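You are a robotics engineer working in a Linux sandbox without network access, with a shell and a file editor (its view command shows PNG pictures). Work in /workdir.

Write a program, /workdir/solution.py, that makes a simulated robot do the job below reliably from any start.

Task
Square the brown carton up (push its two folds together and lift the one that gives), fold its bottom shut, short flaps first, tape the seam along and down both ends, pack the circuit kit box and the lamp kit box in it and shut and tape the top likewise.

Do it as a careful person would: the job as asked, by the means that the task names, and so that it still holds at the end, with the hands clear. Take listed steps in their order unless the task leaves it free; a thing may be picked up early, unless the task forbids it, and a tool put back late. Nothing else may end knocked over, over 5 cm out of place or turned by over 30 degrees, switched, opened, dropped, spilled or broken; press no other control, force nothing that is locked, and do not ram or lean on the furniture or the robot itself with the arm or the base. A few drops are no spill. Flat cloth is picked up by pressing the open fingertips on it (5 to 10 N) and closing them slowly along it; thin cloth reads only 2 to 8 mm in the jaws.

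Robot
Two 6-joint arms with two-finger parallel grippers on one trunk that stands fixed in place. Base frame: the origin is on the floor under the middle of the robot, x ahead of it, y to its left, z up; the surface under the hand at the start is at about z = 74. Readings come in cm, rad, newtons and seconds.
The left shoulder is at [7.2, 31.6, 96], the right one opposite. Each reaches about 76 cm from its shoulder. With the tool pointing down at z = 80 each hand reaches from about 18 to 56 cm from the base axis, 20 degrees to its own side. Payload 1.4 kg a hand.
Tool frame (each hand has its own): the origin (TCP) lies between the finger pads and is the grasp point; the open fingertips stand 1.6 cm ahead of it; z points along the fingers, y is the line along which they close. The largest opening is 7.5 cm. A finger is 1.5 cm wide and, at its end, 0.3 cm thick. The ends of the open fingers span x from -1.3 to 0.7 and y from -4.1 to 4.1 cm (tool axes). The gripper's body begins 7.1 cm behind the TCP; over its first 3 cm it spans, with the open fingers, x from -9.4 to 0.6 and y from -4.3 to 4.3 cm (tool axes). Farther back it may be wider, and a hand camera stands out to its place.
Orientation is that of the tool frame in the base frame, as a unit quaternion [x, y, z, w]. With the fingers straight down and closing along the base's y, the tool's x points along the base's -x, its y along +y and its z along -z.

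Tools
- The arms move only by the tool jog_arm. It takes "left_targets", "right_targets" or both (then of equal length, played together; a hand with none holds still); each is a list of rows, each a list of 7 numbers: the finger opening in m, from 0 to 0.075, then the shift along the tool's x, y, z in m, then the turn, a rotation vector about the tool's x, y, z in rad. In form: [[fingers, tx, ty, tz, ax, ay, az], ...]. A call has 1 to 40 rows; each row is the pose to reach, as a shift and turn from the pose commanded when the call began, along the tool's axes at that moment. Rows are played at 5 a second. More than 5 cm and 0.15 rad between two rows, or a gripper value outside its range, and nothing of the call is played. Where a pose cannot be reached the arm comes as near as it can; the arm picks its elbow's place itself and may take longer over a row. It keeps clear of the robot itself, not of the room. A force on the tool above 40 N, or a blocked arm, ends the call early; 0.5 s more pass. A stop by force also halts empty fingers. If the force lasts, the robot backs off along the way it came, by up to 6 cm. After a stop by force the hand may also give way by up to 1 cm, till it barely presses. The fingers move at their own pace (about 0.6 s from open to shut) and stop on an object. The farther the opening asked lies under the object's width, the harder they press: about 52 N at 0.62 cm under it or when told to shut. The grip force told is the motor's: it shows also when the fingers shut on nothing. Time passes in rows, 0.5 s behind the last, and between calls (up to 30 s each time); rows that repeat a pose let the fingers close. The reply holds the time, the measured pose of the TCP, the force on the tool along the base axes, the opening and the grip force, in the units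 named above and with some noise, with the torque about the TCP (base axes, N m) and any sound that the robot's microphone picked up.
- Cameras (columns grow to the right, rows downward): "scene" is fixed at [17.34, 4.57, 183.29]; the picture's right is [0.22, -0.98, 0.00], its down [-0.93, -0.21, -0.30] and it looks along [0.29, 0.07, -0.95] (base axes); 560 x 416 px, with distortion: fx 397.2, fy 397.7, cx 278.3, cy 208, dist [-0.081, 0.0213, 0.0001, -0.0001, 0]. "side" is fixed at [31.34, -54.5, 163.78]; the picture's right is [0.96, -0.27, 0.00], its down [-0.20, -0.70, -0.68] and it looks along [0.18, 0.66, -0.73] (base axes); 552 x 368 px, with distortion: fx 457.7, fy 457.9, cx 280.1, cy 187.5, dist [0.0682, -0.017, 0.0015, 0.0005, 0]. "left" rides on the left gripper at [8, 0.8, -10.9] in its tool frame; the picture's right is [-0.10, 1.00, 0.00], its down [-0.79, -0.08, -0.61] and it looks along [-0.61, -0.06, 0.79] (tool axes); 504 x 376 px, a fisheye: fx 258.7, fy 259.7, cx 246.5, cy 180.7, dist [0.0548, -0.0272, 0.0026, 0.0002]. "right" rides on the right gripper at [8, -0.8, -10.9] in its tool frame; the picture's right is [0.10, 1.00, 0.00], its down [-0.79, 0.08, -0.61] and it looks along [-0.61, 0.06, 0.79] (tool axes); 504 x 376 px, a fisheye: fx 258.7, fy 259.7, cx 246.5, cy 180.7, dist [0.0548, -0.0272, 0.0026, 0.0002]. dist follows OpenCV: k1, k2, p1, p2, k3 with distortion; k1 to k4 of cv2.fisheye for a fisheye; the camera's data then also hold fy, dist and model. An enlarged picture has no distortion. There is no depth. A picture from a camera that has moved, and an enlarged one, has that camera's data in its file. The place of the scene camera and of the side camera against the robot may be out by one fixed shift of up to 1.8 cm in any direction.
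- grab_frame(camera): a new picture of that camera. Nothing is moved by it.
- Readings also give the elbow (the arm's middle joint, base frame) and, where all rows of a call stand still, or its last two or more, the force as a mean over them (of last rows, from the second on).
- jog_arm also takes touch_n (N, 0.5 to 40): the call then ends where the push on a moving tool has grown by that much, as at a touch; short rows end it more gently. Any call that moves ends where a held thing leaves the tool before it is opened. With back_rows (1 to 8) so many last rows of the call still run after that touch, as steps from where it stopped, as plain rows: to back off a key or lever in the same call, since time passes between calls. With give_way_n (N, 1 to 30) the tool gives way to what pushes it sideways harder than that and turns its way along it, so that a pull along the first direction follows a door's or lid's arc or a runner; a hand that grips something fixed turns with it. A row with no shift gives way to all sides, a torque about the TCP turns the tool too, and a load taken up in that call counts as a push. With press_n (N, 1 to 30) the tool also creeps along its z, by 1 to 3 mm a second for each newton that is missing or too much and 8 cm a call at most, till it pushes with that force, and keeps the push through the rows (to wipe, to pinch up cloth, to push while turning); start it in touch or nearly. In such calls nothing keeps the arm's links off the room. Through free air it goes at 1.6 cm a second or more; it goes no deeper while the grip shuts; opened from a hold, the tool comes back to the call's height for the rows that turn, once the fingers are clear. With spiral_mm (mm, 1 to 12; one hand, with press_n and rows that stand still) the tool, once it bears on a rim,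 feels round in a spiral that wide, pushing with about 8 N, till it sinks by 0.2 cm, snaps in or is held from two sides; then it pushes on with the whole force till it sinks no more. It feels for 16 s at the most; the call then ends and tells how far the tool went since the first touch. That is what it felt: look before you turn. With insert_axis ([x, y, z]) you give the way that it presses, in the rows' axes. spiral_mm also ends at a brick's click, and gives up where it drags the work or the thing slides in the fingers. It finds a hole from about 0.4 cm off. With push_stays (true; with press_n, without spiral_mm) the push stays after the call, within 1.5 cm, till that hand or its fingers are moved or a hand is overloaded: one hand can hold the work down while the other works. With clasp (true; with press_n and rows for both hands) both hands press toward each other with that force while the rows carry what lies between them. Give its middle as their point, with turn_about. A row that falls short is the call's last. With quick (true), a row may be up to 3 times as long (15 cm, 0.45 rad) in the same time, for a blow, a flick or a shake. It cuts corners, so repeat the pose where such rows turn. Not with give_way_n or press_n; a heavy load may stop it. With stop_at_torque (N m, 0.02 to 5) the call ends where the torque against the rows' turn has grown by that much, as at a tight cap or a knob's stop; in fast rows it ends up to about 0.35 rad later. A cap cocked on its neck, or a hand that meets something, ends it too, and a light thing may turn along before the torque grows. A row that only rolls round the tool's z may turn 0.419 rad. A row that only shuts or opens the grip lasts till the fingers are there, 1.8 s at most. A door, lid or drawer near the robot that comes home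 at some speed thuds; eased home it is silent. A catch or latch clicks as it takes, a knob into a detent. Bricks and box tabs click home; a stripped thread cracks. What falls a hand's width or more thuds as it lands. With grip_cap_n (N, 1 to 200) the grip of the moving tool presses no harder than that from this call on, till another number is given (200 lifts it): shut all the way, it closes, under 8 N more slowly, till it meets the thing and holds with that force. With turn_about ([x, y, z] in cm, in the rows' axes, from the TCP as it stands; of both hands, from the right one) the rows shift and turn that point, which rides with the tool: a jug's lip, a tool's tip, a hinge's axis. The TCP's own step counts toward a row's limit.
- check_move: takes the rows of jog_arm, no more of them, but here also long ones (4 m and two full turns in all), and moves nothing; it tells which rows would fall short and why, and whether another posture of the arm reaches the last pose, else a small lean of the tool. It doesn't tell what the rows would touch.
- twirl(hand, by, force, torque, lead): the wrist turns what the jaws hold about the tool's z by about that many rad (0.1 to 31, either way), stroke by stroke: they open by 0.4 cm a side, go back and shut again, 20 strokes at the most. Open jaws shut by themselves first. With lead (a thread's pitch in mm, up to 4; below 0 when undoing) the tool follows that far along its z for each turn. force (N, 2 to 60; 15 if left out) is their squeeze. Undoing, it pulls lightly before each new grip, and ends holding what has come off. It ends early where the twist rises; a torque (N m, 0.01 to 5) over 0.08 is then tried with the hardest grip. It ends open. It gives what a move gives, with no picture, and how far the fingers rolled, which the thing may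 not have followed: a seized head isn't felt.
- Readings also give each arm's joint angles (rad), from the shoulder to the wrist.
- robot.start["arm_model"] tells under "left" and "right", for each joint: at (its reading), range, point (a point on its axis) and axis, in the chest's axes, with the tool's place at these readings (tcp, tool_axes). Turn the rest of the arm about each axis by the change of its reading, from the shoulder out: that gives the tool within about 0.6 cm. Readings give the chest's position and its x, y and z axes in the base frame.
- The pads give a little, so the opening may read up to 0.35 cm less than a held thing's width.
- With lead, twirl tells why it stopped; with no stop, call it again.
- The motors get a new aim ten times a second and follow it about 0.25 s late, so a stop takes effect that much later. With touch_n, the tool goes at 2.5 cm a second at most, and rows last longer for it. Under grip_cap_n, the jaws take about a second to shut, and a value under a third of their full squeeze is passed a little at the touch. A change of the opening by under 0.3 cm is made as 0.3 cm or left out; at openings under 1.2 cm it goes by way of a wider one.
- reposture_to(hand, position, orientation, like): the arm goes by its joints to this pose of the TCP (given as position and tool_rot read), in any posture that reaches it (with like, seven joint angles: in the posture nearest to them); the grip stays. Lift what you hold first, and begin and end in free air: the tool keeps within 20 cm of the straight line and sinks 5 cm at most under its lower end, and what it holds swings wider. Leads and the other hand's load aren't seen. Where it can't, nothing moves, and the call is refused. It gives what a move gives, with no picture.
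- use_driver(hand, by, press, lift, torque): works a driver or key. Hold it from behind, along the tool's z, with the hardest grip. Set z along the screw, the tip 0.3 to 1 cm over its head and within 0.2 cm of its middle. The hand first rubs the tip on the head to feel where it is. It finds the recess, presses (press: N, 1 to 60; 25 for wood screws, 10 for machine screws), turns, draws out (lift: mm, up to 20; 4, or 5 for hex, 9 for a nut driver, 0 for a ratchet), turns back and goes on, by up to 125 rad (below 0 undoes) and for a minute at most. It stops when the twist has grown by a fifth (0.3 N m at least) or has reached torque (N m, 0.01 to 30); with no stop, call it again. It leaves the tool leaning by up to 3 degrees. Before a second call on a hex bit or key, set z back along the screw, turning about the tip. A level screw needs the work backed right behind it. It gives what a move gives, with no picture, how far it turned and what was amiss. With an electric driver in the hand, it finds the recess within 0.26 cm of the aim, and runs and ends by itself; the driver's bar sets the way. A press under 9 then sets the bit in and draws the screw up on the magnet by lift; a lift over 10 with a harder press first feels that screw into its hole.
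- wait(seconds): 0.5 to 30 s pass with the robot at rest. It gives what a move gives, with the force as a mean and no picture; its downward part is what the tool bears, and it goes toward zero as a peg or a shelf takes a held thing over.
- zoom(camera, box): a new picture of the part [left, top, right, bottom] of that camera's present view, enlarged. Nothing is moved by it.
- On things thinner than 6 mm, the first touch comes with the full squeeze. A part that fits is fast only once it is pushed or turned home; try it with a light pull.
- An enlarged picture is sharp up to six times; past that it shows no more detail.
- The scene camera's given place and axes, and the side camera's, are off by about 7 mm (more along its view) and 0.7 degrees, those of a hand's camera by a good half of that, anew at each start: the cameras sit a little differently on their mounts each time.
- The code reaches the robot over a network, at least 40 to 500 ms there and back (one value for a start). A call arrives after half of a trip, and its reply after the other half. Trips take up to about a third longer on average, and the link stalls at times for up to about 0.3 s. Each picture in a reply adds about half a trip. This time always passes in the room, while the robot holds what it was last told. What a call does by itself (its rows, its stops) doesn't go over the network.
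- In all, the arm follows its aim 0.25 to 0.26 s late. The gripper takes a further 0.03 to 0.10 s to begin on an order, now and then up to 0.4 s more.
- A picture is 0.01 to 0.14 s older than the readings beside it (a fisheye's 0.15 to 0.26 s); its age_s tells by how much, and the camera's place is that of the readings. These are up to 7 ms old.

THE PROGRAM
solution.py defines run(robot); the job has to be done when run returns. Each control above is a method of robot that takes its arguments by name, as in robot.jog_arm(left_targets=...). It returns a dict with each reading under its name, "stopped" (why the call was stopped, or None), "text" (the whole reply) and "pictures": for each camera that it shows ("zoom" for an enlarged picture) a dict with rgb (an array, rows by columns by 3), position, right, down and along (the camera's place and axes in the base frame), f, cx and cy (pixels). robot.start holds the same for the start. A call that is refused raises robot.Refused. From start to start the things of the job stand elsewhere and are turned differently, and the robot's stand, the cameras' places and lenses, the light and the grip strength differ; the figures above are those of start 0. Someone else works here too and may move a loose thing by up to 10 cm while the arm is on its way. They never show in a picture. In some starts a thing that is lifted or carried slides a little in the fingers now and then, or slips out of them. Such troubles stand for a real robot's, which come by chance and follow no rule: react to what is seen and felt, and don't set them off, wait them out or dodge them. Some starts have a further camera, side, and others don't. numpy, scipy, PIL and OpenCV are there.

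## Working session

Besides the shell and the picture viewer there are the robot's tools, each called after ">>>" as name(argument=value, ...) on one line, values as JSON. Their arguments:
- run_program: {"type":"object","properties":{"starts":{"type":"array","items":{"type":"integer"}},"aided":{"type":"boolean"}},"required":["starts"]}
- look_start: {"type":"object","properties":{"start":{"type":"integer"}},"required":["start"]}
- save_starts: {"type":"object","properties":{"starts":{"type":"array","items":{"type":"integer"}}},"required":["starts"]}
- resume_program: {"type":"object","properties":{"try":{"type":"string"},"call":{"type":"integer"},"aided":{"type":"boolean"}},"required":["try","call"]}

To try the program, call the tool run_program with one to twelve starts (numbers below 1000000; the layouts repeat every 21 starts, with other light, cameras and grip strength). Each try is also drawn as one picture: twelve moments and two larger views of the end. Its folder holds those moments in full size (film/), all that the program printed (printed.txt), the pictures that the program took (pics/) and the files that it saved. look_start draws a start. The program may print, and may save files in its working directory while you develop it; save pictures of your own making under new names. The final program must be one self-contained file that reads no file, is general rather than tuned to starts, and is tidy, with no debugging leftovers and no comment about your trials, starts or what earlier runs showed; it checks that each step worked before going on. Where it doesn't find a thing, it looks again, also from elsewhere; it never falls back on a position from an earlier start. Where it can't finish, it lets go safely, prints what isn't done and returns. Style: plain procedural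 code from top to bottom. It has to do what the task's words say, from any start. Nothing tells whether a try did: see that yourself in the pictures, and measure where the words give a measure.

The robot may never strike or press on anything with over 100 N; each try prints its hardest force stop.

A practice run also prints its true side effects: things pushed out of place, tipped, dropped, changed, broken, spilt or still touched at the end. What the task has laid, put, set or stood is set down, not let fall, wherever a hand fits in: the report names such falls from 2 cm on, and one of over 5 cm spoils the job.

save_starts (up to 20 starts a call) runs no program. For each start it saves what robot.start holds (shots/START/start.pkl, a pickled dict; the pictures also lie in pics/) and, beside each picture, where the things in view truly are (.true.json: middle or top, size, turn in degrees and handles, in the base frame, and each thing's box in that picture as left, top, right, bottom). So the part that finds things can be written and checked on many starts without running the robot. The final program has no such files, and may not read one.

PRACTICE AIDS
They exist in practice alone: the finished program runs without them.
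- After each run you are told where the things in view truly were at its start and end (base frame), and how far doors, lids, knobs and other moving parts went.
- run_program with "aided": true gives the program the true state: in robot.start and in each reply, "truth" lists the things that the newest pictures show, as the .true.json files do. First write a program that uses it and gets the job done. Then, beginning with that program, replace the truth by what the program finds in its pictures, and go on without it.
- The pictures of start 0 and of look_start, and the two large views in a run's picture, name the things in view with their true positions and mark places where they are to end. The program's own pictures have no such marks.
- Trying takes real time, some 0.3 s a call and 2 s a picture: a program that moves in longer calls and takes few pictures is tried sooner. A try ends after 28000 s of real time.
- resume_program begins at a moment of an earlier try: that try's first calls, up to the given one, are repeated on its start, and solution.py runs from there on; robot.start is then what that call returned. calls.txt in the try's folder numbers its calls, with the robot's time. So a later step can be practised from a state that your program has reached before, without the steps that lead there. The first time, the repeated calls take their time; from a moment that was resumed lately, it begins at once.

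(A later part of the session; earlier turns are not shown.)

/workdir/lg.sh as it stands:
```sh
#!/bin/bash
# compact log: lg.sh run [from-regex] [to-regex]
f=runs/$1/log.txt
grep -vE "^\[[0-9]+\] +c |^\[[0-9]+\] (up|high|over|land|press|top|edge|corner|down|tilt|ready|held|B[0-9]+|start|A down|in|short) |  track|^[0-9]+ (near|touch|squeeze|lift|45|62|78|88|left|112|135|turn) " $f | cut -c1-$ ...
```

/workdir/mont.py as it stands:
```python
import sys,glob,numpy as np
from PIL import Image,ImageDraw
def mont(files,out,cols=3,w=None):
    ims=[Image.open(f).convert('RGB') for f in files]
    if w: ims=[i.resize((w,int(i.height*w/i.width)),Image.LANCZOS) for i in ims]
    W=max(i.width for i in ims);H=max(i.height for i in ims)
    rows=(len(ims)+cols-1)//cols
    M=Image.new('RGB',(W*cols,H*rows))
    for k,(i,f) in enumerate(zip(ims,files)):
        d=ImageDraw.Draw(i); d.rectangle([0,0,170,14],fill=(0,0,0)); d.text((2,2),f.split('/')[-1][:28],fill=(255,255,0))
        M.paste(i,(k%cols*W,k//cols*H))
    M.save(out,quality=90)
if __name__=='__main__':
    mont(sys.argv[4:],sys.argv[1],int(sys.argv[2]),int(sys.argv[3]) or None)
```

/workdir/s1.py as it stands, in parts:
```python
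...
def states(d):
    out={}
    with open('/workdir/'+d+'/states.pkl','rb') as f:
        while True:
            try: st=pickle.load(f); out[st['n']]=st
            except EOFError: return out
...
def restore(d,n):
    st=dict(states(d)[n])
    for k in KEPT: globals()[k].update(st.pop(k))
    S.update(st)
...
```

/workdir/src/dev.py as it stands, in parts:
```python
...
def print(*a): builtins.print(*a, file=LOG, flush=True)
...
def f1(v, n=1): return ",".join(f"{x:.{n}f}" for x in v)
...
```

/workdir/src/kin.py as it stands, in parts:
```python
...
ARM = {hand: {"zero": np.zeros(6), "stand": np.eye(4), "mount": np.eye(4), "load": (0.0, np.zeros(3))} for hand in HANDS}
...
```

```bash
cd /workdir && cat src/pack.py src/fold.py
```

```text
# ---------------------------------------------------------------- moving the standing carton

def clasp(W, s, height, roll, out=0.0, force=0.0):
    """Both hands' fingertips on the long walls: at a small roll they hold the carton fast, at a large one it can swing."""
    return {hand: (W @ tip([s, k * (7.7 + out), height], tool(-125 * k, 30, roll * k)), 0, force * (0.07 * UP - k * W[:3, 1])) for hand, k in SIGN.items()}


def together(*stations):
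    return {hand: [station[hand] for station in stations] for hand in HANDS}


def close_in(*spot):
    travel(**{hand: way[:2] for hand, way in clasp(*spot, 4).items()})
    move(**clasp(*spot, 1), hold=1, learn=HANDS)
    settle(*HANDS, rounds=1, within=0.3)
    move(**together(clasp(*spot), clasp(*spot, 0, 12)), step=0.6, hold=2)


def back_out(*spot):
    move(**together(clasp(*spot), clasp(*spot, 3)), step=0.6)
    move(**{hand: raised(hand, way[0], 6) for hand, way in clasp(*spot, 7).items()}, fresh=True)


def turn_over():
    """Lift the carton between two fingertips under its middle, so that it swings over, and lay it on its bottom."""
    W = placed(*PLACE["carton"])
    close_in(W, -2.2, 9.6, 62)
    for s, height in ((-1.5, 12), (-1.5, 15), (-3, 18.5), (-11, 18.5), (-7, 15.5), (-3.5, 13), (-1, 10.5), (0, 8.8)):
        move(**clasp(W, s, height, 62, 0, 12), step=0.6, hold=1)
        if S.get("truth") and not DRY: b = S["truth"]["brown carton back wall"]; print(S["n"], "turn", f1(at(inv(W), cframe()[0])), f1(b["axis"], 2), *(f1(at(inv(W) @ ARM[h]["pose"], [-.3, 0, 1.6])) for h in HANDS)) #D
    move(**clasp(W, 0, 8.4, 62, 0, 12), step=0.6)
    back_out(W, 0, 8.4, 62)
    set_carton(10.7, 0, 0, 0)


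def line_up():
    """Slide the carton back to a good place for taping, if it has drifted from there."""
    now = gun_pitch()[1]
    if now > 3.5:
        return
    place, best = taping_place()
    A, B = placed(*PLACE["carton"]), placed(*place)
    spot, reach = choose([(cost, (0, STATE["top"] - depth, 35)) for cost, depth in ((0, 4), (4, 2.5))],
                         lambda spot, _: min(ease(hand, [clasp(W, *spot, 4)[hand][0] for W in (A, B)], 0, obstacles("carton")) for hand in HANDS))
    print("line up", f1(PLACE["carton"]), "margin", round(now), round(reach)) #D
    if best > now + 2 and reach > 0:
        close_in(A, *spot)
        for s in np.linspace(0, 1, 3 + int(np.dot(apart(A, B), [1, 15]) / 4))[1:]:
            move(**clasp(blend(A, B, s), *spot, 0, 12), step=0.6, hold=1)
        settle(*HANDS, rounds=2)
        back_out(B, *spot)
        PLACE["carton"] = place
        park(*HANDS)
        see_flaps(90, (90, 90), (46, 46))


def on_flap(W, side, pitch, h=3.5):
    """The right hand astride an upright long flap."""
    return W @ tip([4, 7.55 * side, h], tool(180, pitch))


def slide(place):
    """Pinch an upright long flap and slide the carton to a place."""
    A, B = deck(), deck(place)
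    if sum(apart(A, B)) < 0.1:
        return
    grips = [(abs(pitch - 60) / 15, (side, pitch)) for side in (-1, 1) for pitch in (45, 60, 75)]
    grip, easy = choose(grips, lambda g, least: ease("right", [on_flap(W, *g, h) for W in (A, B) for h in (3.5, 9)], 4, [], least))
    print("slide", grip, "margin", round(easy)) #D
    travel(right=(on_flap(A, *grip, 10), 4.5))
    move(right=on_flap(A, *grip), step=1.5, hold=1, learn=["right"])
    move(right=(on_flap(A, *grip), 0), hold=3)
    move(right=[on_flap(blend(A, B, s), *grip, 3.8) for s in np.linspace(0, 1, 7)[1:]], step=2, turn=0.08, hold=1)
    settle("right", rounds=2)
    move(right=[on_flap(B, *grip), (on_flap(B, *grip), 3)], hold=2)
    move(right=on_flap(B, *grip, 10), step=1.5)
    PLACE["carton"] = np.array(place, float)
    park("right")


# ---------------------------------------------------------------- packing

PITCHES = (88, 78, 68)


def in_carton(C, hand, pitch, across, height, tilt=0.0):
    """A hand that reaches into the open carton with its whole length inside the flaps."""
    k = SIGN[hand]
    return C @ frame([-k * (0.45 + 0.16 * (90 - pitch)), across, height + 4.3], rot("x", tilt) @ tool(90 + 90 * k, pitch))


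def way_in(C, hand, pitch, side):
    """From over the flaps down to the floor of the carton, on one side of it."""
    lower = ((0.5, 12, 10), (0.5, 7, 3), (1.5, 3, 5), (3.6, 0.6, 10)) if side > 0 else ((-1, 12, 5), (-2.6, 8, -4), (-2.8, 4, -7), (-2.8, 0.5, -7))
    return [in_carton(C, hand, pitch, *way) for way in ((2, 19.7, 24), *lower)]


def packing_ease(C, hand, pitch, least=-np.inf):
    return ease(hand, [way_in(C, hand, pitch, side)[i] for i, side in ((0, 1), (1, -1), (2, -1))], 5, [], least)


def packing_grasp(name, place, hands, least=-np.inf):
    """The best hand, pitch and grasp for taking a box from a place into the carton, and its ease."""
    A, others = placed(*place), obstacles(name)

    def grasp(pitch, flip):
        return kit_grasp(flip, pitch, 0.16 * (90 - pitch) - 0.5)

    def score(option, worst):
        hand, pitch, flip = option
        return min(hands[hand, pitch], ease(hand, [frame(z * UP) @ A @ grasp(pitch, flip) for z in (0, 5)], 7.5, others, max(worst, least)))

    (hand, pitch, flip), easy = choose([((90 - pitch) / 20, (hand, pitch, flip)) for hand, pitch in hands for flip in (0, 180)], score)
    return hand, pitch, grasp(pitch, flip), easy


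def seen_inside(name, hand, pitch):
    """Look into the carton from afar and from a hand over it; gives the points at the height of a packed box's top,
    in the carton's frame, where that box's colour is seen."""
    C, (colour,) = placed(*PLACE["carton"]), SHAPES[name]
    grid = np.mgrid[-11:11:0.5, -7.5:7.5:0.5, 6.9:7].transpose(1, 2, 3, 0)[:, :, 0]
    pictures = [look_at("carton")]
    travel(**{hand: (way_in(C, hand, pitch, 1)[0], 0)})
    pictures.append(look(hand))
    park(hand)
    if DRY: return np.zeros((300, 2)) #D
    for p in pictures: found = grid[sample(p, colour, at(C, grid)) > 0.3][:, :2]; print("  inside", name, len(found), f1(np.percentile(found, [3, 97], axis=0).T.ravel()) if len(found) else "") #D
    return grid[np.max([sample(picture, colour, at(C, grid)) for picture in pictures], axis=0) > 0.3][:, :2]


def carry_over(hand, goal):
    """Lift a box and bring it over the flaps, coming in from the side at their height; tell whether it got there."""
    start, held = ARM[hand]["aim"], ARM[hand]["held"]
    high, others = raised(hand, start, 20), obstacles(held["name"])
    side = np.sign(joints(hand, start)[0][0] - joints(hand, goal)[0][0])

    def route(deg):
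        beside = aside(hand, goal, side * deg)
        return [raised(hand, start, 8), high] + swing(hand, high, beside, 8) + swing(hand, beside, goal, 5)

    def score(deg, _):
        return 8 * min(1.5, *(min(distance(at(T @ inv(held["grasp"]), dots(KIT)), others), clear(hand, T, 5, others)) for T in route(deg)[1:-3]))

    deg, easy = choose([(deg / 30, deg) for deg in (10, 20, 30, 40, 50)], score)
    print("carry", deg, "margin", round(easy)) #D
    return not move(**{hand: route(deg)}, step=2.5, turn=0.09, hold=1, fresh=True)


def put_in(hand, pitch, side):
    """Set the box that a hand holds down in the carton; if it meets something there, put it back on the table."""
    if not carry_over(hand, frame(UP) @ way_in(placed(*PLACE["carton"]), hand, pitch, side)[0]):
        put_back(hand)
        park(hand)
        return
    track()
    way = way_in(placed(*PLACE["carton"]), hand, pitch, side)
    for i, T in enumerate(way):
        stopped = move(**{hand: T}, step=1, turn=0.05, hold=1, learn=[hand])
        show("in" if i else "over", [hand]); snap() #D
        if stopped or miss(hand)[2] > 1.3:
            move(**{hand: way[:i][::-1] + [frame(UP) @ way[0]]}, step=1, turn=0.05, fresh=True)
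            move(**{hand: swing(hand, ARM[hand]["aim"], aside(hand, ARM[hand]["aim"], -35 * SIGN[hand]))})
            put_back(hand)
            break
    else:
        move(**{hand: frame(-0.5 * UP) @ way[-1]}, step=0.5, hold=1, learn=[hand])
        ARM[hand].update(load=(0.0, np.zeros(3)), held=None)
        STATE.update(busy=None, width=0) #D
        move(**{hand: (ARM[hand]["aim"], 6.2)}, hold=3)
        show("let go", [hand]); snap() #D
        move(**{hand: [way[-1] @ frame([0, 0, -5]), (way[1], 3), (way[0], 0)]}, step=1.5, fresh=True, grip_cap_n=200)
    park(hand)


def pack():
    side, tried = 1, 0
    slide(packing_place(tried))
    for _ in range(14):
        left = [name for name in KITS if name not in STATE["packed"]]
        if not left:
            return
        see_flaps(0, (0, 0))
        C = placed(*PLACE["carton"])
        hands = {(hand, pitch): packing_ease(C, hand, pitch) for hand in HANDS for pitch in PITCHES}
        hands = {key: easy for key, easy in hands.items() if easy > min(3, max(hands.values()) - 1)}
        for name in left:
            find(name)
        left.sort(key=lambda name: -packing_grasp(name, PLACE[name], hands)[3])
        name, enough = left[0], min(8, max(hands.values()))
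        hand, pitch, grasp, easy = packing_grasp(name, PLACE[name], hands)
        print("pack", name, hand, pitch, "margin", round(easy), [(h[0], p, round(e)) for (h, p), e in hands.items()]) #D
        if easy < min(2, enough - 1):
            if not any(shift_kit(name, lambda name, spot: max(0, enough - packing_grasp(name, spot, hands)[3]), 5 - 5 * tried) for name in left):
                tried += 1
                slide(packing_place(tried))
        elif take_kit(hand, name, grasp):
            try:
                put_in(hand, pitch, side)
            except Dropped:
                after_drop(hand)
            see_flaps(0, (0, 0))
            inside = seen_inside(name, hand, pitch)
            if len(inside) > 100:
                side = -1 if np.median(inside[:, 1]) >= 0 else 1
                STATE["packed"].append(name)
                del PLACE[name]
    raise Stuck("the kit boxes could not be packed")


def standing_room(place, others):
    """How well the standing carton fits on the table at a place, and past the other things on its way there."""
    feet = [rim(blend(placed(*PLACE["carton"], 2), placed(*place, 2), s), 11.2, 7.7) for s in (0.35, 0.7, 1)]
    return min(2 * room(feet[-1]) + 10, 4 * distance(feet[-1], others), 4 * distance(np.vstack(feet), others) + 6)


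def folding_place(also=lambda place, least: 12):
    """Where the standing carton is best placed for its short flaps and for what else is to be done there, and how good that is."""
    others, now = obstacles("carton"), PLACE["carton"]

    def score(place, least):
        W, worst = deck(place), standing_room(place, others)
        for hand in HANDS:
            if worst > least:
                worst = min(worst, ease(hand, [on_short(W, hand, a)[0] for a in (-25, 90, 120)], 0, others, least))
        if worst > least:
            worst = min(worst, ease("right", [in_corner(W, 9, 9, 30, 7.5, 1.3)[0], in_corner(W, 6, 0, 48, 0, 0.3)[0]], 5, others, least))
        return min(worst, also(place, least)) if worst > least else worst

    options = [(4 + np.hypot(x - now[0], y - now[1]) / 10 + abs(yaw + 95) / 15, (x, y, yaw))
               for x in range(38, 53) for y in range(-22, 13, 2) for yaw in range(-125, -64, 10)]
    place, worst = choose([(0, tuple(now))] + options, score)
    print("fold at", f1(place), "margin", round(worst, 1)) #D
    return np.array(place, float), worst


def packing_place(tried):
    """At first a place where the left hand can pack; failing that, places for the right hand that leave room to fetch
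    boxes now on the left and now on the right."""
    if not tried:
        place, worst = folding_place(lambda place, least: packing_ease(placed(*place), "left", 78, least))
        if worst > 3:
            return place
    others = obstacles("carton")
    options = [(abs(y + (34, 12)[tried % 2]) / 2 + abs(x - 44) / 4 + abs(yaw + 180) / 20, (x, y, yaw))
               for x in range(38, 53, 2) for y in range(-40, -10, 2) for yaw in range(-200, -149, 10)]
    return np.array(choose(options, lambda place, least: min(standing_room(place, others), packing_ease(placed(*place), "right", 78, least)))[0], float)


# ---------------------------------------------------------------- folding flaps
# These poses are written in the frame W of the carton's upper face: x runs along the seam toward the right hand's end,
# y toward the long flap that is folded first. Flap angles count from upright.

CREASING = 20


def standing(top, short, first, second):
    """The standing carton with its upper flaps at these angles."""
    faces = list(block([-11.2, -7.7, 0], [11.2, 7.7, top]))
    for turn, angle, hinge, half in ((0, first, 7.8, 11), (180, second, 7.8, 11), (90, short, 11.25, 7.3), (270, short, 11.25, 7.3)):
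        flap = frame(top * UP, rot("z", turn)) @ frame([0, hinge, 0], rot("x", angle))
        faces.append(at(flap, [[-half, 0, 0], [half, 0, 0], [half, 0, 7.4], [-half, 0, 7.4]]))
    return {"card": np.array(faces)}


def set_carton(top, *flaps):
    STATE["top"], SHAPES["carton"] = top, standing(top, *flaps)


def deck(place=None):
    return placed(*(PLACE["carton"] if place is None else place), STATE["top"])


def see_flaps(short, *guesses):
    """Look at the standing carton, whose long flaps should be near one of these pairs of angles; gives their angles."""
    set_carton(STATE["top"], short, *guesses[0])
    if DRY: return guesses[0] #D
    for _ in range(2):
        picture = look("scene", deck()[:3, 3] - 3 * UP, 26)
        fits = [fit([picture], lambda v: moved(standing(STATE["top"], short, *v[3:]), v[:3]), [*PLACE["carton"], *guess], [3, 3, 10] + [10 if any(guess) else 2] * 2)
                for guess in guesses]
        values, doubt, share = max(fits, key=lambda f: f[2])
        print("flaps", f1(values), f1(doubt, 2), round(share, 2)); parts() #D
        if share > 0.5 and (doubt[:3] < [0.3, 0.3, 1.5]).all():
            PLACE["carton"] = values[:3]
            set_carton(STATE["top"], short, *np.clip(values[3:], 0, 90))
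            break
        find("carton")
    return values[3:]


def on_arc(angle, radius, off):
    """How far inward and up from a flap's hinge a point is that lies so far out along the flap and off its outer face."""
    a = np.radians(angle)
    return radius * np.sin(a) - off * np.cos(a), radius * np.cos(a) + off * np.sin(a)


def on_short(W, hand, angle):
    """Shut fingertips on a short flap: aslant at first, so that they do not slip and let the walls skew, then along the seam."""
    inward, up = on_arc(angle, 5.2, 0.4)
    slant = np.clip((85 - angle) / 40, 0, 1)
    R = tool(20 + 38 * slant, 46) if hand == "left" else tool(180 - 58 * slant, 60 - 14 * slant)
    return W @ tip([SIGN[hand] * (11 - inward), 0, up - 0.2], R, (0.3, 0, 1.6)), 0


def in_corner(W, s, h, roll, opening, off):
    """The right hand with one fingertip in the corner between the short flap and the first long flap, the other outside."""
    return W @ tip([s, 7.45 - off, h], rot("x", roll) @ tool(180, 60), (0.6, opening / 2 + 0.15, 1.6)), opening


def on_wall(W, out, h=-1.5):
    """The open left fingertips by the wall under the second long flap."""
    return W @ tip([3, -7.7 - out, h], tool(90, 25), (-1.0, 0, 1.6)), 7


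def astride(W, angle, press=None, side=0.0):
    """The right hand with one fingertip on the first long flap and the other outside its wall."""
    inward, up = on_arc(angle, 5.3, 0.3)
    spot, a = np.array([0.6, 3.15, 1.6]), np.radians(angle)
    force = np.array([0, -np.cos(a), -np.sin(a)]) * (max(0, angle - 25) / 8 if press is None else press) + [0, -side, 0]
    return W @ tip([3, 7.6 - inward, up + 0.2], rot("x", -18) @ tool(180, 55), spot), 5.9, W[:3, :3] @ force, spot


def poke(W, angle):
    """The left fingertips on the second long flap."""
    inward, up = on_arc(angle, 6 - angle / 150, 0.5)
    return W @ tip([3, inward - 7.6, up + 0.2], tool(109, 12 + 0.35 * max(angle, 0))), 0


def across(W, h, opening, press=0.0, s=3.5):
    """The left fingertips on both sides of the seam."""
    return W @ tip([s, 0, h], tool(165, 35), (0.6, 0, 1.6)), opening, -press * UP


def fold_short(farthest):
    """Fold both short flaps at once, hold them till their creases have set, and keep the left one down."""
    W = deck()
    travel(**{hand: (raised(hand, on_short(W, hand, -25)[0], 3), 0) for hand in HANDS})
    move(**{hand: on_short(W, hand, -20) for hand in HANDS}, hold=1, learn=HANDS)
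    for angles in ((0, 15, 30, 45), (55, 65, 77, 90), np.linspace(100, farthest, 3)):
        move(**{hand: [on_short(W, hand, a - SIGN[hand] * max(0, a - 100) / 12) for a in angles] for hand in HANDS}, step=1, hold=1, learn=HANDS)
        show("short"); snap() #D
    call("wait", seconds=CREASING)
    move(left=[on_short(W, "left", a) for a in (100, 92)], right=[on_short(W, "right", 90), raised("right", on_short(W, "right", 70)[0], 7)], step=1.5)


def pinch_corner(W):
    """With the left short flap held down, press the right one down and tip the first long flap over both."""
    move(right=[in_corner(W, 9, 9, 30, 7.5, 1.3), in_corner(W, 7, 4, 30, 7.5, 1.3)], hold=1, fresh=True)
    move(right=in_corner(W, 6, -0.6, 30, 7.5, 1.3), step=1, hold=1, learn=["right"])
    show("down"); snap() #D
    move(right=[in_corner(W, 6, *way) for way in ((-0.6, 38, 5.5, 0.8), (-0.6, 46, 3.5, 0.5), (-0.4, 48, 2, 0.4), (-0.2, 48, 1.3, 0.4), (0, 48, 0, 0.3))], turn=0.04, hold=3)
    show("pinched"); snap() #D
    T = raised("left", ARM["left"]["aim"] @ frame([0, 0, -8]), 0.5)
    move(left=[T] + swing("left", T, aside("left", raised("left", T, 4), 25), 4), fresh=True)


def swing_round(place):
    """Slide the carton, pinched at its corner, to a place, and let go of it there."""
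    A, B = deck(), deck(place)
    move(right=[in_corner(blend(A, B, s), 6, 0, 48, 0, 0.3) for s in np.linspace(0, 1, 7)[1:]], step=2, turn=0.08, hold=1)
    move(right=in_corner(B, 6, 0, 54, 0, 0.3), turn=0.04, hold=1, learn=["right"])
    settle("right", rounds=2)
    call("wait", seconds=CREASING)
    show("swung", "r"); snap() #D
    move(right=[in_corner(B, 6, *way) for way in ((0, 40, 0, 0.3), (0.1, 32, 0, 0.3), (0.3, 30, 2.6, 1.2), (5, 29, 3.5, 4), (9, 29, 3.5, 6.5))], step=1.5, turn=0.08)
    PLACE["carton"] = np.array(place, float)


def fold_first():
    """Fold the first long flap against the left hand; tell whether it went down."""
    W = deck()
    travel(left=on_wall(W, 5, 0), right=(raised("right", astride(W, 0)[0], 5), 5.9))
    move(left=on_wall(W, 2), right=astride(W, 0), hold=1)
    move(left=on_wall(W, 0), right=astride(W, 15), step=1, hold=1, learn=HANDS)
    show("start"); snap() #D
    move(right=[astride(W, a) for a in (30, 45, 58)], step=0.8, hold=1)
    show("A half"); snap() #D
    if np.linalg.norm(miss("right")) > 2:
        move(left=on_wall(W, 5, 2), right=[astride(W, 15), raised("right", astride(W, 0)[0], 5)], step=1, fresh=True)
        return False
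    move(right=[astride(W, 75), astride(W, 90, 12)], step=0.8, hold=1)
    show("A down"); snap() #D
    return True


def press_far_flap(farthest):
    """Crease the far short flap again, which has risen and bars the first long flap."""
    see_flaps(70, (22, 0))
    W, way = deck(), []
    for angle in (70, 90, farthest - 10):
        inward, up = on_arc(angle, 5.2, 0.4)
        way.append(W @ tip([inward - 11, -2, up - 0.2], tool(180, 62), (0.3, 0, 1.6)))
    above = way[0] @ frame([0, 0, -9])
    travel(right=(above, 0))
    move(right=way, step=1, hold=1, learn=["right"])
    call("wait", seconds=CREASING)
    show("far flap", "r"); snap() #D
    move(right=[way[0], above], step=1.5, fresh=True)
    park("right")


def fold_second():
    """Fold the second long flap against the right hand, which holds the first one down, and let both rise."""
    W = deck()
    move(left=[on_wall(W, 3), poke(W, -25), poke(W, -10)], hold=1, fresh=True)
    for angle, side in ((10, 4), (25, 4), (40, 3), (55, 2), (70, 1), (88, 0)):
        move(left=poke(W, angle), right=astride(W, 90, 12, side), step=0.8, hold=1, learn=["left"])
        settle("left", rounds=1, within=0.3)
        show(f"B{angle}") #D
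    snap() #D
    move(left=[poke(W, a) for a in (70, 50, 30)] + [frame(5 * UP - 4 * W[:3, 1]) @ poke(W, 30)[0]],
         right=[astride(W, a, 0) for a in (70, 50, 30)] + [frame(5 * UP + 8 * W[:3, 1]) @ astride(W, 30)[0]], step=1.5, hold=1, fresh=True)
```

```bash
cd /workdir && cat src/kin.py && cat src/dev.py
```

```text
import contextlib
import itertools
import re

import cv2
import numpy as np
from scipy.optimize import minimize
from scipy.spatial.transform import Rotation


# All lengths are in cm. Poses are 4 x 4 matrices in the base frame.
HANDS = ("left", "right")
UP = np.array([0.0, 0.0, 1.0])
TABLE = 74.0
BASE = {"left": np.array([6.0, 30.0, 96.0]), "right": np.array([6.0, -30.0, 96.0])}
WRIST = np.array([-4.4, 0.0, -16.63])
TOOL0 = np.array([[0.0, 0, 1], [0, 1, 0], [-1, 0, 0]])
LOW = np.array([-2.57, -1.53, 0.33, -1.53, -1.53, -2.05])
HIGH = np.array([2.57, 2.05, 3.045, 1.53, 1.53, 2.05])
STIFF = np.array([250.0, 350.0, 350.0, 17.0, 15.0, 15.0])
FLEX = np.radians([0.0, 0.04, 0.035, 0.3, 0.2, 2.5])


# ---------------------------------------------------------------- geometry

def unit(v):
    return np.asarray(v, float) / np.linalg.norm(v)


def cross(a, b):
    return np.array([a[1] * b[2] - a[2] * b[1], a[2] * b[0] - a[0] * b[2], a[0] * b[1] - a[1] * b[0]])


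def spin(axis, rad):
    c, s = np.cos(rad), np.sin(rad)
    return np.array([[[1, 0, 0], [0, c, -s], [0, s, c]], [[c, 0, s], [0, 1, 0], [-s, 0, c]], [[c, -s, 0], [s, c, 0], [0, 0, 1]]]["xyz".index(axis)])


def rot(axis, deg):
    return spin(axis, np.radians(deg))


def frame(p, R=np.eye(3)):
    T = np.eye(4)
    T[:3, :3], T[:3, 3] = R, p
    return T


def twist(v):
    """The pose of a shift and a rotation vector."""
    return frame(v[:3], cv2.Rodrigues(np.array(v[3:6], float))[0])


def turn_of(R):
    return Rotation.from_matrix(R[:3, :3]).as_rotvec()


def at(T, p):
    return np.asarray(p, float) @ T[:3, :3].T + T[:3, 3]


def inv(T):
    return frame(-T[:3, 3] @ T[:3, :3], T[:3, :3].T)


def blend(A, B, s):
    R = A[:3, :3] @ cv2.Rodrigues(s * turn_of(inv(A) @ B))[0]
    return frame(A[:3, 3] + s * (B[:3, 3] - A[:3, 3]), R)


def apart(A, B):
    cosine = (np.trace(A[:3, :3].T @ B[:3, :3]) - 1) / 2
    return np.linalg.norm(A[:3, 3] - B[:3, 3]), np.arccos(np.clip(cosine, -1, 1))


def tool(heading, down, roll=0.0):
    """Fingers along a compass heading and pitched down; at roll 0 the jaws are level and the camera is underneath."""
    return rot("z", heading) @ rot("y", down) @ rot("x", roll) @ TOOL0


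def tip(point, R, spot=(-0.3, 0.0, 1.6)):
    """The tool pose that puts a spot of the tool (the fingertips if none is named) at a point."""
    return frame(np.asarray(point, float) - R @ spot, R)


# ---------------------------------------------------------------- arm model

def chain(hand, q):
    """Points on the six joint axes, the axes and the tool pose, for joint angles q."""
    R1 = spin("z", q[0])
    R2 = R1 @ spin("y", q[1])
    R3 = R2 @ spin("y", q[2] - np.pi / 2)
    R4 = R3 @ spin("y", q[3])
    R5 = R4 @ spin("z", q[4])
    R = R5 @ spin("x", q[5]) @ TOOL0
    shoulder = BASE[hand] + 2 * R1[:, 0]
    elbow = shoulder + 26.4 * R2[:, 2]
    cuff = elbow + R3 @ [24.5, 0, 6]
    wrist = cuff + 7.4 * R4[:, 0]
    points = np.array([BASE[hand], shoulder, elbow, cuff, wrist, wrist])
    axes = np.array([UP, R1[:, 1], R1[:, 1], R1[:, 1], R4[:, 2], R5[:, 0]])
    return points, axes, frame(wrist - R @ WRIST, R)


def joints(hand, T):
    """Joint angles for a tool pose, and the reach to spare."""
    w = at(T, WRIST) - BASE[hand]
    a1 = np.arctan2(w[1], w[0])
    M = spin("z", -a1) @ T[:3, :3] @ TOOL0.T
    a5 = np.arcsin(np.clip(M[1, 0], -1, 1))
    pitch = np.arctan2(-M[2, 0], M[0, 0])
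    a6 = np.arctan2(-M[1, 2], M[1, 1])
    r = np.hypot(w[0], w[1]) - 2.0 - 7.4 * np.cos(pitch)
    h = w[2] + 7.4 * np.sin(pitch)
    d = np.hypot(r, h)
    upper, fore = 26.4, np.hypot(24.5, 6.0)
    bend = np.arccos(np.clip((d * d - upper * upper - fore * fore) / (2 * upper * fore), -1, 1))
    a2 = np.arctan2(r, h) - np.arctan2(fore * np.sin(bend), upper + fore * np.cos(bend))
    a3 = bend + np.arctan2(6.0, 24.5)
    a4 = (pitch - (a2 + a3 - np.pi / 2) + np.pi) % (2 * np.pi) - np.pi
    return np.array([a1, a2, a3, a4, a5, a6]), upper + fore - d


def torques(points, axes, force, point):
    """Joint torques (N m) of a force (N) at a point."""
    return np.einsum("ij,ij->i", axes, np.cross(point - points, force)) / 100


def droop(hand, q):
    """How far the arm's own weight bends each joint behind its reading."""
    P, A, T = chain(hand, q)
    masses = [((P[1] + P[2]) / 2, 1.2), ((P[2] + P[3]) / 2, 1.0), ((P[3] + P[4]) / 2, 0.45), (P[4] + 3 * A[5], 0.4), (at(T, [-4, 0, -9]), 0.7)]
    return FLEX * sum(torques(P, A, -9.8 * kg * UP, p) * (np.arange(6) <= link + 1) for link, (p, kg) in enumerate(masses))


ARM = {hand: {"zero": np.zeros(6), "stand": np.eye(4), "mount": np.eye(4), "load": (0.0, np.zeros(3))} for hand in HANDS}


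def true_pose(hand, q):
    """Where the tool is when the joints read q."""
    return ARM[hand]["stand"] @ chain(hand, q + ARM[hand]["zero"] + droop(hand, q))[2]


def reading_for(hand, T):
    """What the joints read when the tool is at T, and the reach to spare."""
    q, spare = joints(hand, inv(ARM[hand]["stand"]) @ T)
    q = q - ARM[hand]["zero"]
    return q - droop(hand, q), spare


def margin(hand, T):
    """Room to the nearest joint limit in degrees; a centimetre of spare reach counts as 5."""
    q, spare = joints(hand, inv(ARM[hand]["stand"]) @ T)
    q = q - ARM[hand]["zero"]
    return min(np.degrees(min((q - LOW).min(), (HIGH - q).min())), 5 * spare)


def swing(hand, A, B, n=8):
    """Poses from A to B with the joints turning evenly."""
    a, b = reading_for(hand, A)[0], reading_for(hand, B)[0]
    return [true_pose(hand, a + s * (b - a)) for s in np.linspace(0, 1, n + 1)[1:-1]] + [B]


def aside(hand, T, deg):
    """A pose swung about the arm's first joint."""
    return frame(BASE[hand], rot("z", deg)) @ frame(-BASE[hand]) @ T


def balls(hand, T, gap):
    """The hand, its camera and the forearm as rows of x, y, z and radius."""
    finger = [(-0.3, 1.0, 0.6), (-0.6, -0.5, 0.8), (-0.3, -2.5, 0.9), (-2.2, -2.5, 0.9), (-0.5, -5, 1.1), (-3, -5, 1.1),
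              (-5, -5.5, 1.1), (-8.3, -7.3, 1.1), (-4.4, -7.3, 1.1), (-0.5, -7.3, 1.1)]
    side = 0.8 if hand == "left" else -0.8
    B = [[x, s * (gap / 2 + r - 0.4), z, r] for s in (-1, 1) for x, z, r in finger]
    B += [[x, y, -8.8, 1.5] for x in (-8, -4.4, -0.8) for y in (-2.9, 0, 2.9)]
    B += [[-4.4, 0, z, 3.2] for z in (-12, -16, -19.5)]
    B = np.array(B + [[2, side, -11.3, 0.7], [5, side, -11.3, 0.7], [8.6, side, -11.4, 1.7]])
    B[:, :3] = at(T, B[:, :3])
    P, A, _ = chain(hand, joints(hand, T)[0])
    arm = [[*(P[4] + 6 * A[4]), 3.5], [*P[3], 4.0]] + [[*(P[3] + s * (P[2] - P[3])), 3.8] for s in (0.25, 0.5, 0.75, 1)]
    return np.vstack([B, arm])


def gap_to(B, box, half):
    """Distance from each ball to a box with that pose and those half sizes."""
    q = np.abs(at(inv(box), B[:, :3])) - half
    return np.linalg.norm(np.maximum(q, 0), axis=1) + np.minimum(q.max(1), 0) - B[:, 3]


def hand_gap(left, right, left_gap=0.0, right_gap=0.0):
    A, B = balls("left", left, left_gap), balls("right", right, right_gap)
    return (np.linalg.norm(A[:, None, :3] - B[None, :, :3], axis=2) - A[:, None, 3] - B[None, :, 3]).min()


BEAM = (frame([3, 0, 85]), np.array([13.5, 44, 4.5]))


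def from_beam(hand, T):
    return gap_to(balls(hand, T, 5), *BEAM).min()


def clear(hand, T, gap, boxes=()):
    """Room between a hand and the table, its own upper arm, the robot's beam and the given boxes."""
    B = balls(hand, T, gap)
    behind = (B[:, :3] - T[:3, 3]) @ T[:3, 2] < -4
    shoulder, elbow = chain(hand, joints(hand, T)[0])[0][1:3]
    bone, rel = unit(elbow - shoulder), B[:35, :3] - shoulder
    own = np.linalg.norm(rel - np.outer(np.clip(rel @ bone, 0, 26), bone), axis=1) - B[:35, 3] - 4
    return min([(B[behind, 2] - B[behind, 3] - TABLE).min(), own.min()] + [gap_to(B, *box).min() for box in [BEAM, *boxes]])


def ease(hand, poses, gap=0.0, boxes=(), least=-np.inf):
    """How easily a hand takes some poses, up to 12: its joints' margin, with each centimetre of room counted as 5.
    The count is given up once it falls under the least that matters."""
    worst = 12.0
    for T in poses:
        worst = min(worst, margin(hand, T)) if worst > least else worst
    for T in poses:
        worst = min(worst, 5 * clear(hand, T, gap, boxes)) if worst > least else worst
    return worst


def choose(options, score):
    """The best of some (cost, option) pairs, by score(option, least) less the cost, and its score."""
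    best = (-np.inf, None, -np.inf)
    for cost, option in sorted(options, key=lambda pair: pair[0]):
        if 12 - cost <= best[0]:
            break
        value = score(option, best[0] + cost)
        if value - cost > best[0]:
            best = (value - cost, option, value)
    return best[1:]



import time, pickle, builtins, os
np.set_printoptions(precision=2, suppress=True, linewidth=150)
LOG = open("log.txt", "a"); DRY = bool(os.environ.get("DRY"))
def print(*a): builtins.print(*a, file=LOG, flush=True)
PICS = False; S = STATE; KEPT = ("ARM", "MOUNT", "TINT", "PLACE", "SHAPES")
def f1(v, n=1): return ",".join(f"{x:.{n}f}" for x in v)
def seen(r):
    if "truth" in r:
        S.setdefault("truth", {}).update({t["name"]: t for t in r["truth"]})
        if r.get("pictures"): S["seen"] = {t["name"] for t in r["truth"]}
_begin, _call, _play, _find, _calibrate, _look = begin, call, play, find, calibrate, look
def begin(robot):
    if RESUME:
        import base64
        st = pickle.loads(base64.b64decode(RESUME))
        for k in KEPT: globals()[k].update(st.pop(k))
        for k in list(PLACE):
            if k not in st["placed"]: del PLACE[k]
        S.update(st, robot=robot)
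        if not DRY: note(robot.start)
    else: S.update(n=0); _begin(robot)
    seen(robot.start); watch(robot.start)
def watch(r):
    if DRY: return
    for t in r.get("truth", []):
        n = t["name"].replace("red ", "")
        if n not in ("tape gun", "circuit kit box", "lamp kit box", "brown carton"): continue
        c = np.array(t["centre"]); h = next((h for h in HANDS if (ARM[h].get("held") or {}).get("name") == n), None)
        if h: c = at(inv(ARM[h]["pose"]), mine(c))
        old = S.setdefault("watch", {}).get(n); key = h or "-"
        if old and old[0] == key:
            d = np.linalg.norm(c - old[1])
            if d < (1.3 if h else 1.0): continue
            if n == "brown carton" and abs(c[2] - old[1][2]) > 3 and S.get("step") not in (1, 2, 5): print(f"[{S['n']}] ** carton tipped")
            if h or n != "brown carton" or min(np.linalg.norm(ARM[k]["pose"][:3, 3] - c) for k in HANDS) > 28 and d > 2:
                if n not in S.get("packed", []) or h: print(f"[{S['n']}] ** {n} {'slid in hand' if h else 'moved'} {f1(c - old[1])} tilt {t.get('tilt')}")
        S["watch"][n] = (key, c)
def record():
    with open("states.pkl", "ab") as f: pickle.dump({**{k: v for k, v in S.items() if k != "robot"}, **{k: globals()[k] for k in KEPT}, "placed": list(PLACE)}, f)
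def call(name, **kw):
    record(); S["n"] += 1
    r = _call(name, **kw); seen(r); watch(r)
    for h in HANDS:
        if h + "_ft_torque" in r: ARM[h]["torque"] = np.array(r[h + "_ft_torque"])
    if r.get("heard") and "rip" not in str(r["heard"]): print(f"[{S['n']}] heard", r["heard"])
    if r.get("stopped") and "as was asked" not in r["stopped"]: print(f"[{S['n']}] STOP", r["stopped"][:150])
    return r
def play(path, options):
    for h, rows in path.items():
        m = min(margin(h, r["aim"]) for r in rows); c = min(clear(h, r["aim"], r["grip"], [b for n in PLACE if n not in ("carton", S.get("busy")) for b in boxes_of(n)]) for r in rows)
        if m < 1 or c < 0.3: print(f"!! [{S['n']}] {h} margin {m:.1f} clear {c:.1f}", np.degrees(reading_for(h, min((r["aim"] for r in rows), key=lambda T: margin(h, T)))[0]).round())
    n = len(next(iter(path.values())))
    g = min(hand_gap(a["sent"], b["sent"], a["grip"], b["grip"]) for a, b in zip(*(path.get(h, [ARM[h]] * n) for h in HANDS)))
    if g < 3.1: print(f"!! [{S['n']}] hands {g:.1f}")
    return _play(path, options)
def find(name, hands=HANDS):
    if DRY: return placed(*PLACE[name])
    n = S["n"]; old = PLACE.get(name); T = _find(name, hands)
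    if S["n"] - n > 1 and old is not None: print(f"[{S['n']}] find {name} took {S['n'] - n} calls", f1(old), "->", f1(PLACE[name]))
    return T
_locate = locate
def locate(p, s, g): return np.array(g, float) if DRY else _locate(p, s, g)
def look(*a, **k): return None if DRY else _look(*a, **k)
def calibrate():
    if DRY:
        L = pickle.load(open("/workdir/layouts.pkl", "rb"))[int(os.environ["DRY"]) % 21]; PLACE.update(L["places"]); S["room"] = L["room"]; park(*HANDS); return
    _calibrate(); print(f"[{S['n']}] calibrated", *(f1(np.degrees(ARM[h]["zero"])) for h in HANDS), *map(f1, PLACE.values()))
    if "brown carton back wall" in S.get("truth", {}):
        b = S["truth"]["brown carton back wall"]; y = np.degrees(np.arctan2(b["axis"][1], b["axis"][0])) + 90
        S["G"] = placed(*PLACE["carton"]) @ frame([7.5, 0, 0], rot("z", .55)) @ inv(placed(*b["centre"][:2], y))
def mine(p): return at(S.get("G", np.eye(4)), p)
def show(tag="", hands=HANDS):
    out = f"[{S['n']}] {tag} "
    for h in hands:
        h = {"l": "left", "r": "right"}.get(h, h); a = ARM[h]
        out += f"{h[0].upper()} {f1(a['pose'][:3,3])} e{f1(miss(h))}/{np.degrees(apart(a['pose'],a['aim'])[1]):.0f} F{f1(a['force'],0)} g{a['gap']:.1f} "
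    print(out)
def parts(tag=""):
    T = S.get("truth", {})
    if "brown carton" not in T: return
    g = lambda n: f"{T['brown carton ' + n]['now']:.0f}" if 'brown carton ' + n in S.get("seen", T) else "-"
    c = T["brown carton"]
    print(f"[{S['n']}] {tag}", f"c {f1(cframe()[0])} y{c['yaw']:.0f} t{c['tilt']}", "wall", g("right wall"), g("left wall"),
          *(e[0] + "(lrfb) " + " ".join(g(f"{s} {e} flap") for s in ("left", "right", "front", "back")) for e in ("bottom", "top")))
def cframe():
    a, b = S["truth"]["brown carton"], S["truth"]["brown carton back wall"]
    return mine((np.array(a["centre"]) + b["centre"]) / 2), a["yaw"]
def snap(tag="", P=None, rad=24):
    if DRY: return
    if PICS: look("scene", bounds("carton")[0][:3, 3] if P is None else P, rad)
    parts(tag)
def gun_true(W):
    g = S["truth"]["red tape gun"]; c, h = (at(inv(W), mine(p)) for p in (g["centre"], g["handles"][0]))
    d = h - c; l = np.degrees(np.arctan2(d[0], d[2])) - 9.8; G = gun_at(np.eye(4), 0, 0, l)
    r = c - at(G, [-14.15, 5.2, 0]); r[1] = c[1] - d[1] * 14.15 / 9.3
    m = inv(deck()) @ ARM["right"]["pose"] @ inv(STATE["grasp"])
    return f"roller true {f1(r)} l{l:.0f} read {f1(m[:3,3])} l{np.degrees(np.arctan2(-m[0,0],-m[2,0])):.0f}"
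def glook(tag, cam=None, s=-11, rad=10):
    if DRY: return
    W = deck()
    if PICS: look("scene", at(W, [0, 0, 3]), 26)
    if "red tape gun" not in S.get("truth", {}): print(f"[{S['n']}] {tag} {f1(roller(W))}", S["heard"][S.get("told", 0):]); S["told"] = len(S["heard"]); return
    if cam and PICS: look2(cam, at(W, [s, 0, -2]), rad)
    c, y = cframe(); V = placed(*c[:2], y, S["top"]); V = V if V[:3, 0] @ W[:3, 0] > 0 else V @ frame([0, 0, 0], rot("z", 180))
    print(f"[{S['n']}] {tag} {gun_true(V)} F{f1(ARM['right']['force'] @ W[:3, :3], 0)} dc{f1(at(inv(W), c)[:2])} z{c[2]:.1f} y{y:.0f}", S["heard"][S.get("told", 0):]); S["told"] = len(S["heard"])
def look2(cam, P, rad):
    if DRY: return
    w = SIDE0 or S["robot"].start.get("pictures", {}).get("side")
    if not w: return
    m = project({"eye": given_pose(w), "lens": lens(w)}, P); h = w["f"] * rad / np.linalg.norm(np.subtract(P, w["position"]))
    try: call("zoom", camera="side", box=[int(v) for v in np.clip(np.r_[m - h, m + h], 0, [552, 368] * 2)])
    except S["robot"].Refused: pass
```

```bash
cd /workdir && W=220 ./lg.sh 108_start58 | sed -n 1,40p; sed -n 50,62p runs/108_start58/calls.txt | cut -c1-250
```

```text
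==== [0] find the things
  locate ['card'] 0.11,0.14,0.40 0.5
  locate ['card'] 0.12,0.15,0.44 0.56
  locate ['card'] 0.12,0.17,0.41 0.5
  locate ['card'] 0.12,0.16,0.42 0.53
[41] find carton took 3 calls 45.4,-23.6,-118.1 -> 45.4,-23.7,-118.1
[43] calibrated -1.3,-0.7,-0.2,-2.7,1.8,-1.1 -0.5,0.1,-0.0,1.3,-1.5,-7.1 44.5,-24.9,-117.9 67.4,-9.9,-42.5 74.1,1.6,-58.0 46.5,-60.8,-15.5
==== [43] square the carton up
square at 44.5,-24.9,-117.8 -> 52.0,-22.0,-107.0 margin 7
shift circuit kit box right 67.4,-9.9,-42.4 -> 60.0,-60.0,-79.1 margin 13 h 5.5 p 35 skew 20
  locate ['purple'] 4.95,1.51,14.46 0.3
  confirm circuit kit box 0.00,0.02,-0.14 None
[54] ** circuit kit box moved 1.5,0.9,0.1 tilt 0
[54] gripped R 62.6,-5.6,78.2 e0.0,-0.1,-0.1/1 F-10,-6,2 g5.0 
[55] STOP stopped in row 32 (right hand): the force on the tool passed its limit at 40 N (the readings are from after the stop); the commanded pose is now the m
resync right 0.0,0.0,0.0
[56] carried R 58.3,-46.2,83.1 e-0.2,0.2,-0.2/1 F-5,1,-2 g4.7 
drag ((-14, -9, 0), (8, 9, 0)) margin 12
83 table L -18.90,-2.48,-0.34 R 21.14,-2.78,0.03 d 40.04 F -3,-11,12 1,-3,20
[103] end c 54.7,-14.4,81.8 y-106 t0 wall - 90 b(lrfb) 0 - 0 0 t(lrfb) 0 - 0 0
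tube 55.0,-14.0,-107.6,88.2 0.13,0.14,0.60,0.72 0.94
==== [105] stand it bottom up
Stopped: enough. Not done: stand it bottom up, fold the bottom shut, tape the bottom, pack the kit boxes, fold the top shut, tape the top.
50 84.0 s grab_frame
51 85.5 s jog_arm
52 88.5 s jog_arm
53 89.6 s jog_arm
54 92.2 s jog_arm
55 99.3 s jog_arm
56 100.2 s reposture_to
57 104.8 s jog_arm
58 105.7 s jog_arm
59 107.3 s jog_arm
60 109.0 s jog_arm
61 113.5 s jog_arm
62 113.6 s zoom
```

```bash
cd /workdir && cat s1.py tr.py; python3 - <<'E'
exec(open('s1.py').read())
d='runs/108_start58'
for n in (54,55,56,57,58,59):
    restore(d,n)
    a=ARM['right']; print(n, f1(a['pose'][:3,3]), f1(np.degrees(a['q']),0), f1(a['force'],0), 'aim', f1(a['aim'][:3,3]), a['gap'])
    print({k:(f1(v['centre']),v.get('tilt')) for k,v in S['truth'].items() if 'kit' in k or 'gun' in k or 'tray' in k or 'leaf' in k})
E
```

```text
import os
_src=''.join(open('/workdir/src/'+f).read() for f in open('/workdir/src/ORDER').read().split()); os.chdir('/tmp'); exec(_src)
import builtins; print=builtins.print
def states(d):
    out={}
    with open('/workdir/'+d+'/states.pkl','rb') as f:
        while True:
            try: st=pickle.load(f); out[st['n']]=st
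            except EOFError: return out
def rechroma(pics):
    for p in pics:
        logs=np.log(cv2.GaussianBlur(p["rgb"].astype(np.float32), (0, 0), 1.0) + 4); p['chroma']=logs[..., ::2] - logs[..., 1:2]
def overlay(pics,parts,out='/workdir/v/a.jpg',cols=4,w=400):
    ims=[]
    for p in pics:
        im=np.clip(p['rgb'][...,::-1]*1.3,0,255).astype(np.uint8).copy()
        for c,f in parts:
            i,n,o,_=outline(p,c,f,10); xy=project(p,dots(f))[i]
            for a,b,d in zip(xy,n,o): cv2.line(im,tuple(a.astype(int)),tuple((a+b*d*4).astype(int)),(255,0,0),2); cv2.circle(im,tuple(a.astype(int)),2,(255,255,255),-1)
        ims.append(cv2.resize(im,(w,w*3//4),interpolation=cv2.INTER_AREA))
    ims+= [ims[0]*0]*(-len(ims)%cols)
    cv2.imwrite(out,np.vstack([np.hstack(ims[i:i+cols]) for i in range(0,len(ims),cols)]))
def true_places(truth):
    c=truth['brown carton']; y=np.radians(c['yaw']); g=truth['red tape gun']
    return np.array([[c['centre'][0]+7.5*np.cos(y),c['centre'][1]+7.5*np.sin(y),c['yaw']]]+[(*truth[n]['centre'][:2],truth[n]['yaw']) for n in ('circuit kit box','lamp kit box')]+[[*at(placed(*g['centre'][:2],g['yaw']),[14.15,-5.2,0])[:2],g['yaw']]])
import json,glob
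def restore(d,n):
    st=dict(states(d)[n])
    for k in KEPT: globals()[k].update(st.pop(k))
    S.update(st)
def pic(path):
    path='/workdir/'+path; shot=json.load(open(path[:-4]+'.json')); shot['rgb']=cv2.imread(path)[...,::-1].copy(); cam=path[:-4].split('_')[-1]
    global call; old=call; call=lambda name,**k:{'pictures':{cam:shot}}
    try: return _look('scene' if cam=='zoom' else cam)
    finally: call=old
def pics_of(d):
    L=[int(l.split()[0]) for l in open('/workdir/'+d+'/calls.txt') if 'grab_frame' in l or 'zoom' in l]
    fs=[f[9:] for f in sorted(glob.glob(f'/workdir/{d}/pics/*.png'),key=lambda f:int(f.split('/')[-1].split('_')[0])) if not f.split('/')[-1].startswith('000')]
    return dict(zip(L[::-1],fs[::-1]))
import sys
a=sys.argv[1:]; exec(open('/workdir/s1.py').read())
st=states('runs/'+a[0]); calls={int(l.split()[0]):l.split()[-1][:4] for l in open('/workdir/runs/'+a[0]+'/calls.txt') if l[0].isdigit()}
for n in range(int(a[1]),int(a[2])+1):
    if n not in st: continue
    s=dict(st[n])
    for k in KEPT: globals()[k].update(s.pop(k))
    S.update(s); T=S['truth']; out=f"{n} {calls.get(n,'')} "
    for h in HANDS: out+=f"{h[0].upper()} {f1(ARM[h]['pose'][:3,3],0)} F{f1(ARM[h]['force'],0)} "
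    for w in a[3:]:
        if w=='carton': c=T['brown carton']; out+=f"| c {f1(cframe()[0])} y{c['yaw']:.0f} t{c['tilt']} "
        else:
            t=next((t for k,t in T.items() if w in k),None)
            if t: out+=f"| {w[0]} {f1(mine(t['centre']))} y{t['yaw']:.0f} t{t['tilt']} "
    print(out)
54 62.6,-5.6,78.2 32,65,61,12,-40,47 -10,-6,2 aim 62.6,-5.5,78.3 4.97
{'circuit kit box': ('68.7,-7.8,77.3', 0), 'lamp kit box': ('73.8,2.8,77.2', 0), 'red tape gun': ('34.3,-50.8,76.9', 0), 'scrap tray': ('9.5,-77.4,75.5', 0), 'carton leaflet': ('82.8,-40.1,87.3', 0)}
55 58.5,-46.5,83.3 -8,52,71,29,-40,56 2,4,2 aim 58.5,-46.5,83.3 4.72
{'circuit kit box': ('61.1,-50.4,80.5', 16), 'lamp kit box': ('73.8,2.8,77.2', 0), 'red tape gun': ('34.3,-50.8,76.9', 0), 'scrap tray': ('9.5,-77.4,75.5', 0), 'carton leaflet': ('85.5,-48.1,87.3', 0)}
56 58.3,-46.2,83.1 -8,52,71,30,-40,56 -5,1,-2 aim 58.5,-46.5,83.3 4.72
{'circuit kit box': ('60.9,-50.4,80.2', 17), 'lamp kit box': ('73.8,2.8,77.2', 0), 'red tape gun': ('34.3,-50.8,76.9', 0), 'scrap tray': ('9.5,-77.4,75.5', 0), 'carton leaflet': ('85.5,-48.1,87.3', 0)}
57 58.2,-53.7,78.5 -14,61,68,18,-47,57 -2,0,0 aim 58.8,-53.6,78.2 4.7
{'circuit kit box': ('59.8,-58.8,77.3', 1), 'lamp kit box': ('73.8,2.8,77.2', 0), 'red tape gun': ('34.3,-50.8,76.9', 0), 'scrap tray': ('9.5,-77.4,75.5', 0), 'carton leaflet': ('73.9,-44.5,87.3', 0)}
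58 58.2,-53.6,78.4 -14,61,68,18,-47,57 -9,2,5 aim 58.8,-53.6,78.2 4.7
{'circuit kit box': ('59.8,-58.8,77.3', 1), 'lamp kit box': ('73.8,2.8,77.2', 0), 'red tape gun': ('34.3,-50.8,76.9', 0), 'scrap tray': ('9.5,-77.4,75.5', 0), 'carton leaflet': ('73.9,-44.5,87.3', 0)}
59 58.7,-53.8,78.6 -14,61,68,17,-47,57 -0,0,1 aim 58.8,-53.6,78.2 7.29
{'circuit kit box': ('59.7,-58.8,77.2', 0), 'lamp kit box': ('73.8,2.8,77.2', 0), 'red tape gun': ('34.3,-50.8,76.9', 0), 'scrap tray': ('9.5,-77.4,75.5', 0), 'carton leaflet': ('73.9,-44.5,87.3', 0)}
```

```bash
cd /workdir && ls runs/108_start58 runs/108_start58/film; cat runs/108_start58/printed.txt | head -20; python3 - <<'E'
exec(open('s1.py').read())
d='runs/108_start58'
st=states(d)
for n in sorted(st):
    t=st[n].get('truth',{}).get('carton leaflet')
    if t and n in (0,10,20,30,43,50,54,55,57,60,62,70,100): print(n,t)
E
```

```text
runs/108_start58:
calls.txt
film
film.png
log.txt
pics
printed.txt
solution.py
states.pkl

runs/108_start58/film:
00_0s.png
01_13s.png
02_29s.png
03_46s.png
04_73s.png
05_90s.png
06_105s.png
07_120s.png
08_135s.png
09_163s.png
10_183s.png
11_205s.png
Stopped: enough. Not done: stand it bottom up, fold the bottom shut, tape the bottom, pack the kit boxes, fold the top shut, tape the top.
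20 {'name': 'carton leaflet', 'centre': [82.8, -40.1, 87.3], 'size': [42.0, 19.3, 26.5], 'yaw': -153.0, 'tilt': 0, 'foot_top_z': [74.0, 100.5]}
30 {'name': 'carton leaflet', 'centre': [82.8, -40.1, 87.3], 'size': [42.0, 19.3, 26.5], 'yaw': -153.0, 'tilt': 0, 'foot_top_z': [74.0, 100.5]}
43 {'name': 'carton leaflet', 'centre': [82.8, -40.1, 87.3], 'size': [42.0, 19.3, 26.5], 'yaw': -153.0, 'tilt': 0, 'foot_top_z': [74.0, 100.5]}
50 {'name': 'carton leaflet', 'centre': [82.8, -40.1, 87.3], 'size': [42.0, 19.3, 26.5], 'yaw': -153.0, 'tilt': 0, 'foot_top_z': [74.0, 100.5]}
54 {'name': 'carton leaflet', 'centre': [82.8, -40.1, 87.3], 'size': [42.0, 19.3, 26.5], 'yaw': -153.0, 'tilt': 0, 'foot_top_z': [74.0, 100.5]}
55 {'name': 'carton leaflet', 'centre': [85.5, -48.1, 87.3], 'size': [42.0, 19.3, 26.5], 'yaw': -133.0, 'tilt': 0, 'foot_top_z': [74.0, 100.5]}
57 {'name': 'carton leaflet', 'centre': [73.9, -44.5, 87.3], 'size': [42.0, 19.3, 26.5], 'yaw': -92.0, 'tilt': 0, 'foot_top_z': [74.0, 100.5]}
60 {'name': 'carton leaflet', 'centre': [73.9, -44.5, 87.3], 'size': [42.0, 19.3, 26.5], 'yaw': -92.0, 'tilt': 0, 'foot_top_z': [74.0, 100.5]}
62 {'name': 'carton leaflet', 'centre': [73.9, -44.5, 87.3], 'size': [42.0, 19.3, 26.5], 'yaw': -92.0, 'tilt': 0, 'foot_top_z': [74.0, 100.5]}
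70 {'name': 'carton leaflet', 'centre': [73.9, -44.5, 87.3], 'size': [42.0, 19.3, 26.5], 'yaw': -92.0, 'tilt': 0, 'foot_top_z': [74.0, 100.5]}
100 {'name': 'carton leaflet', 'centre': [73.9, -44.5, 87.3], 'size': [42.0, 19.3, 26.5], 'yaw': -92.0, 'tilt': 0, 'foot_top_z': [74.0, 100.5]}
```

```bash
cd /workdir && python3 mont.py v/a.jpg 3 560 runs/108_start58/film/{04_73s,05_90s,06_105s}.png
```

```text
(no output)
```

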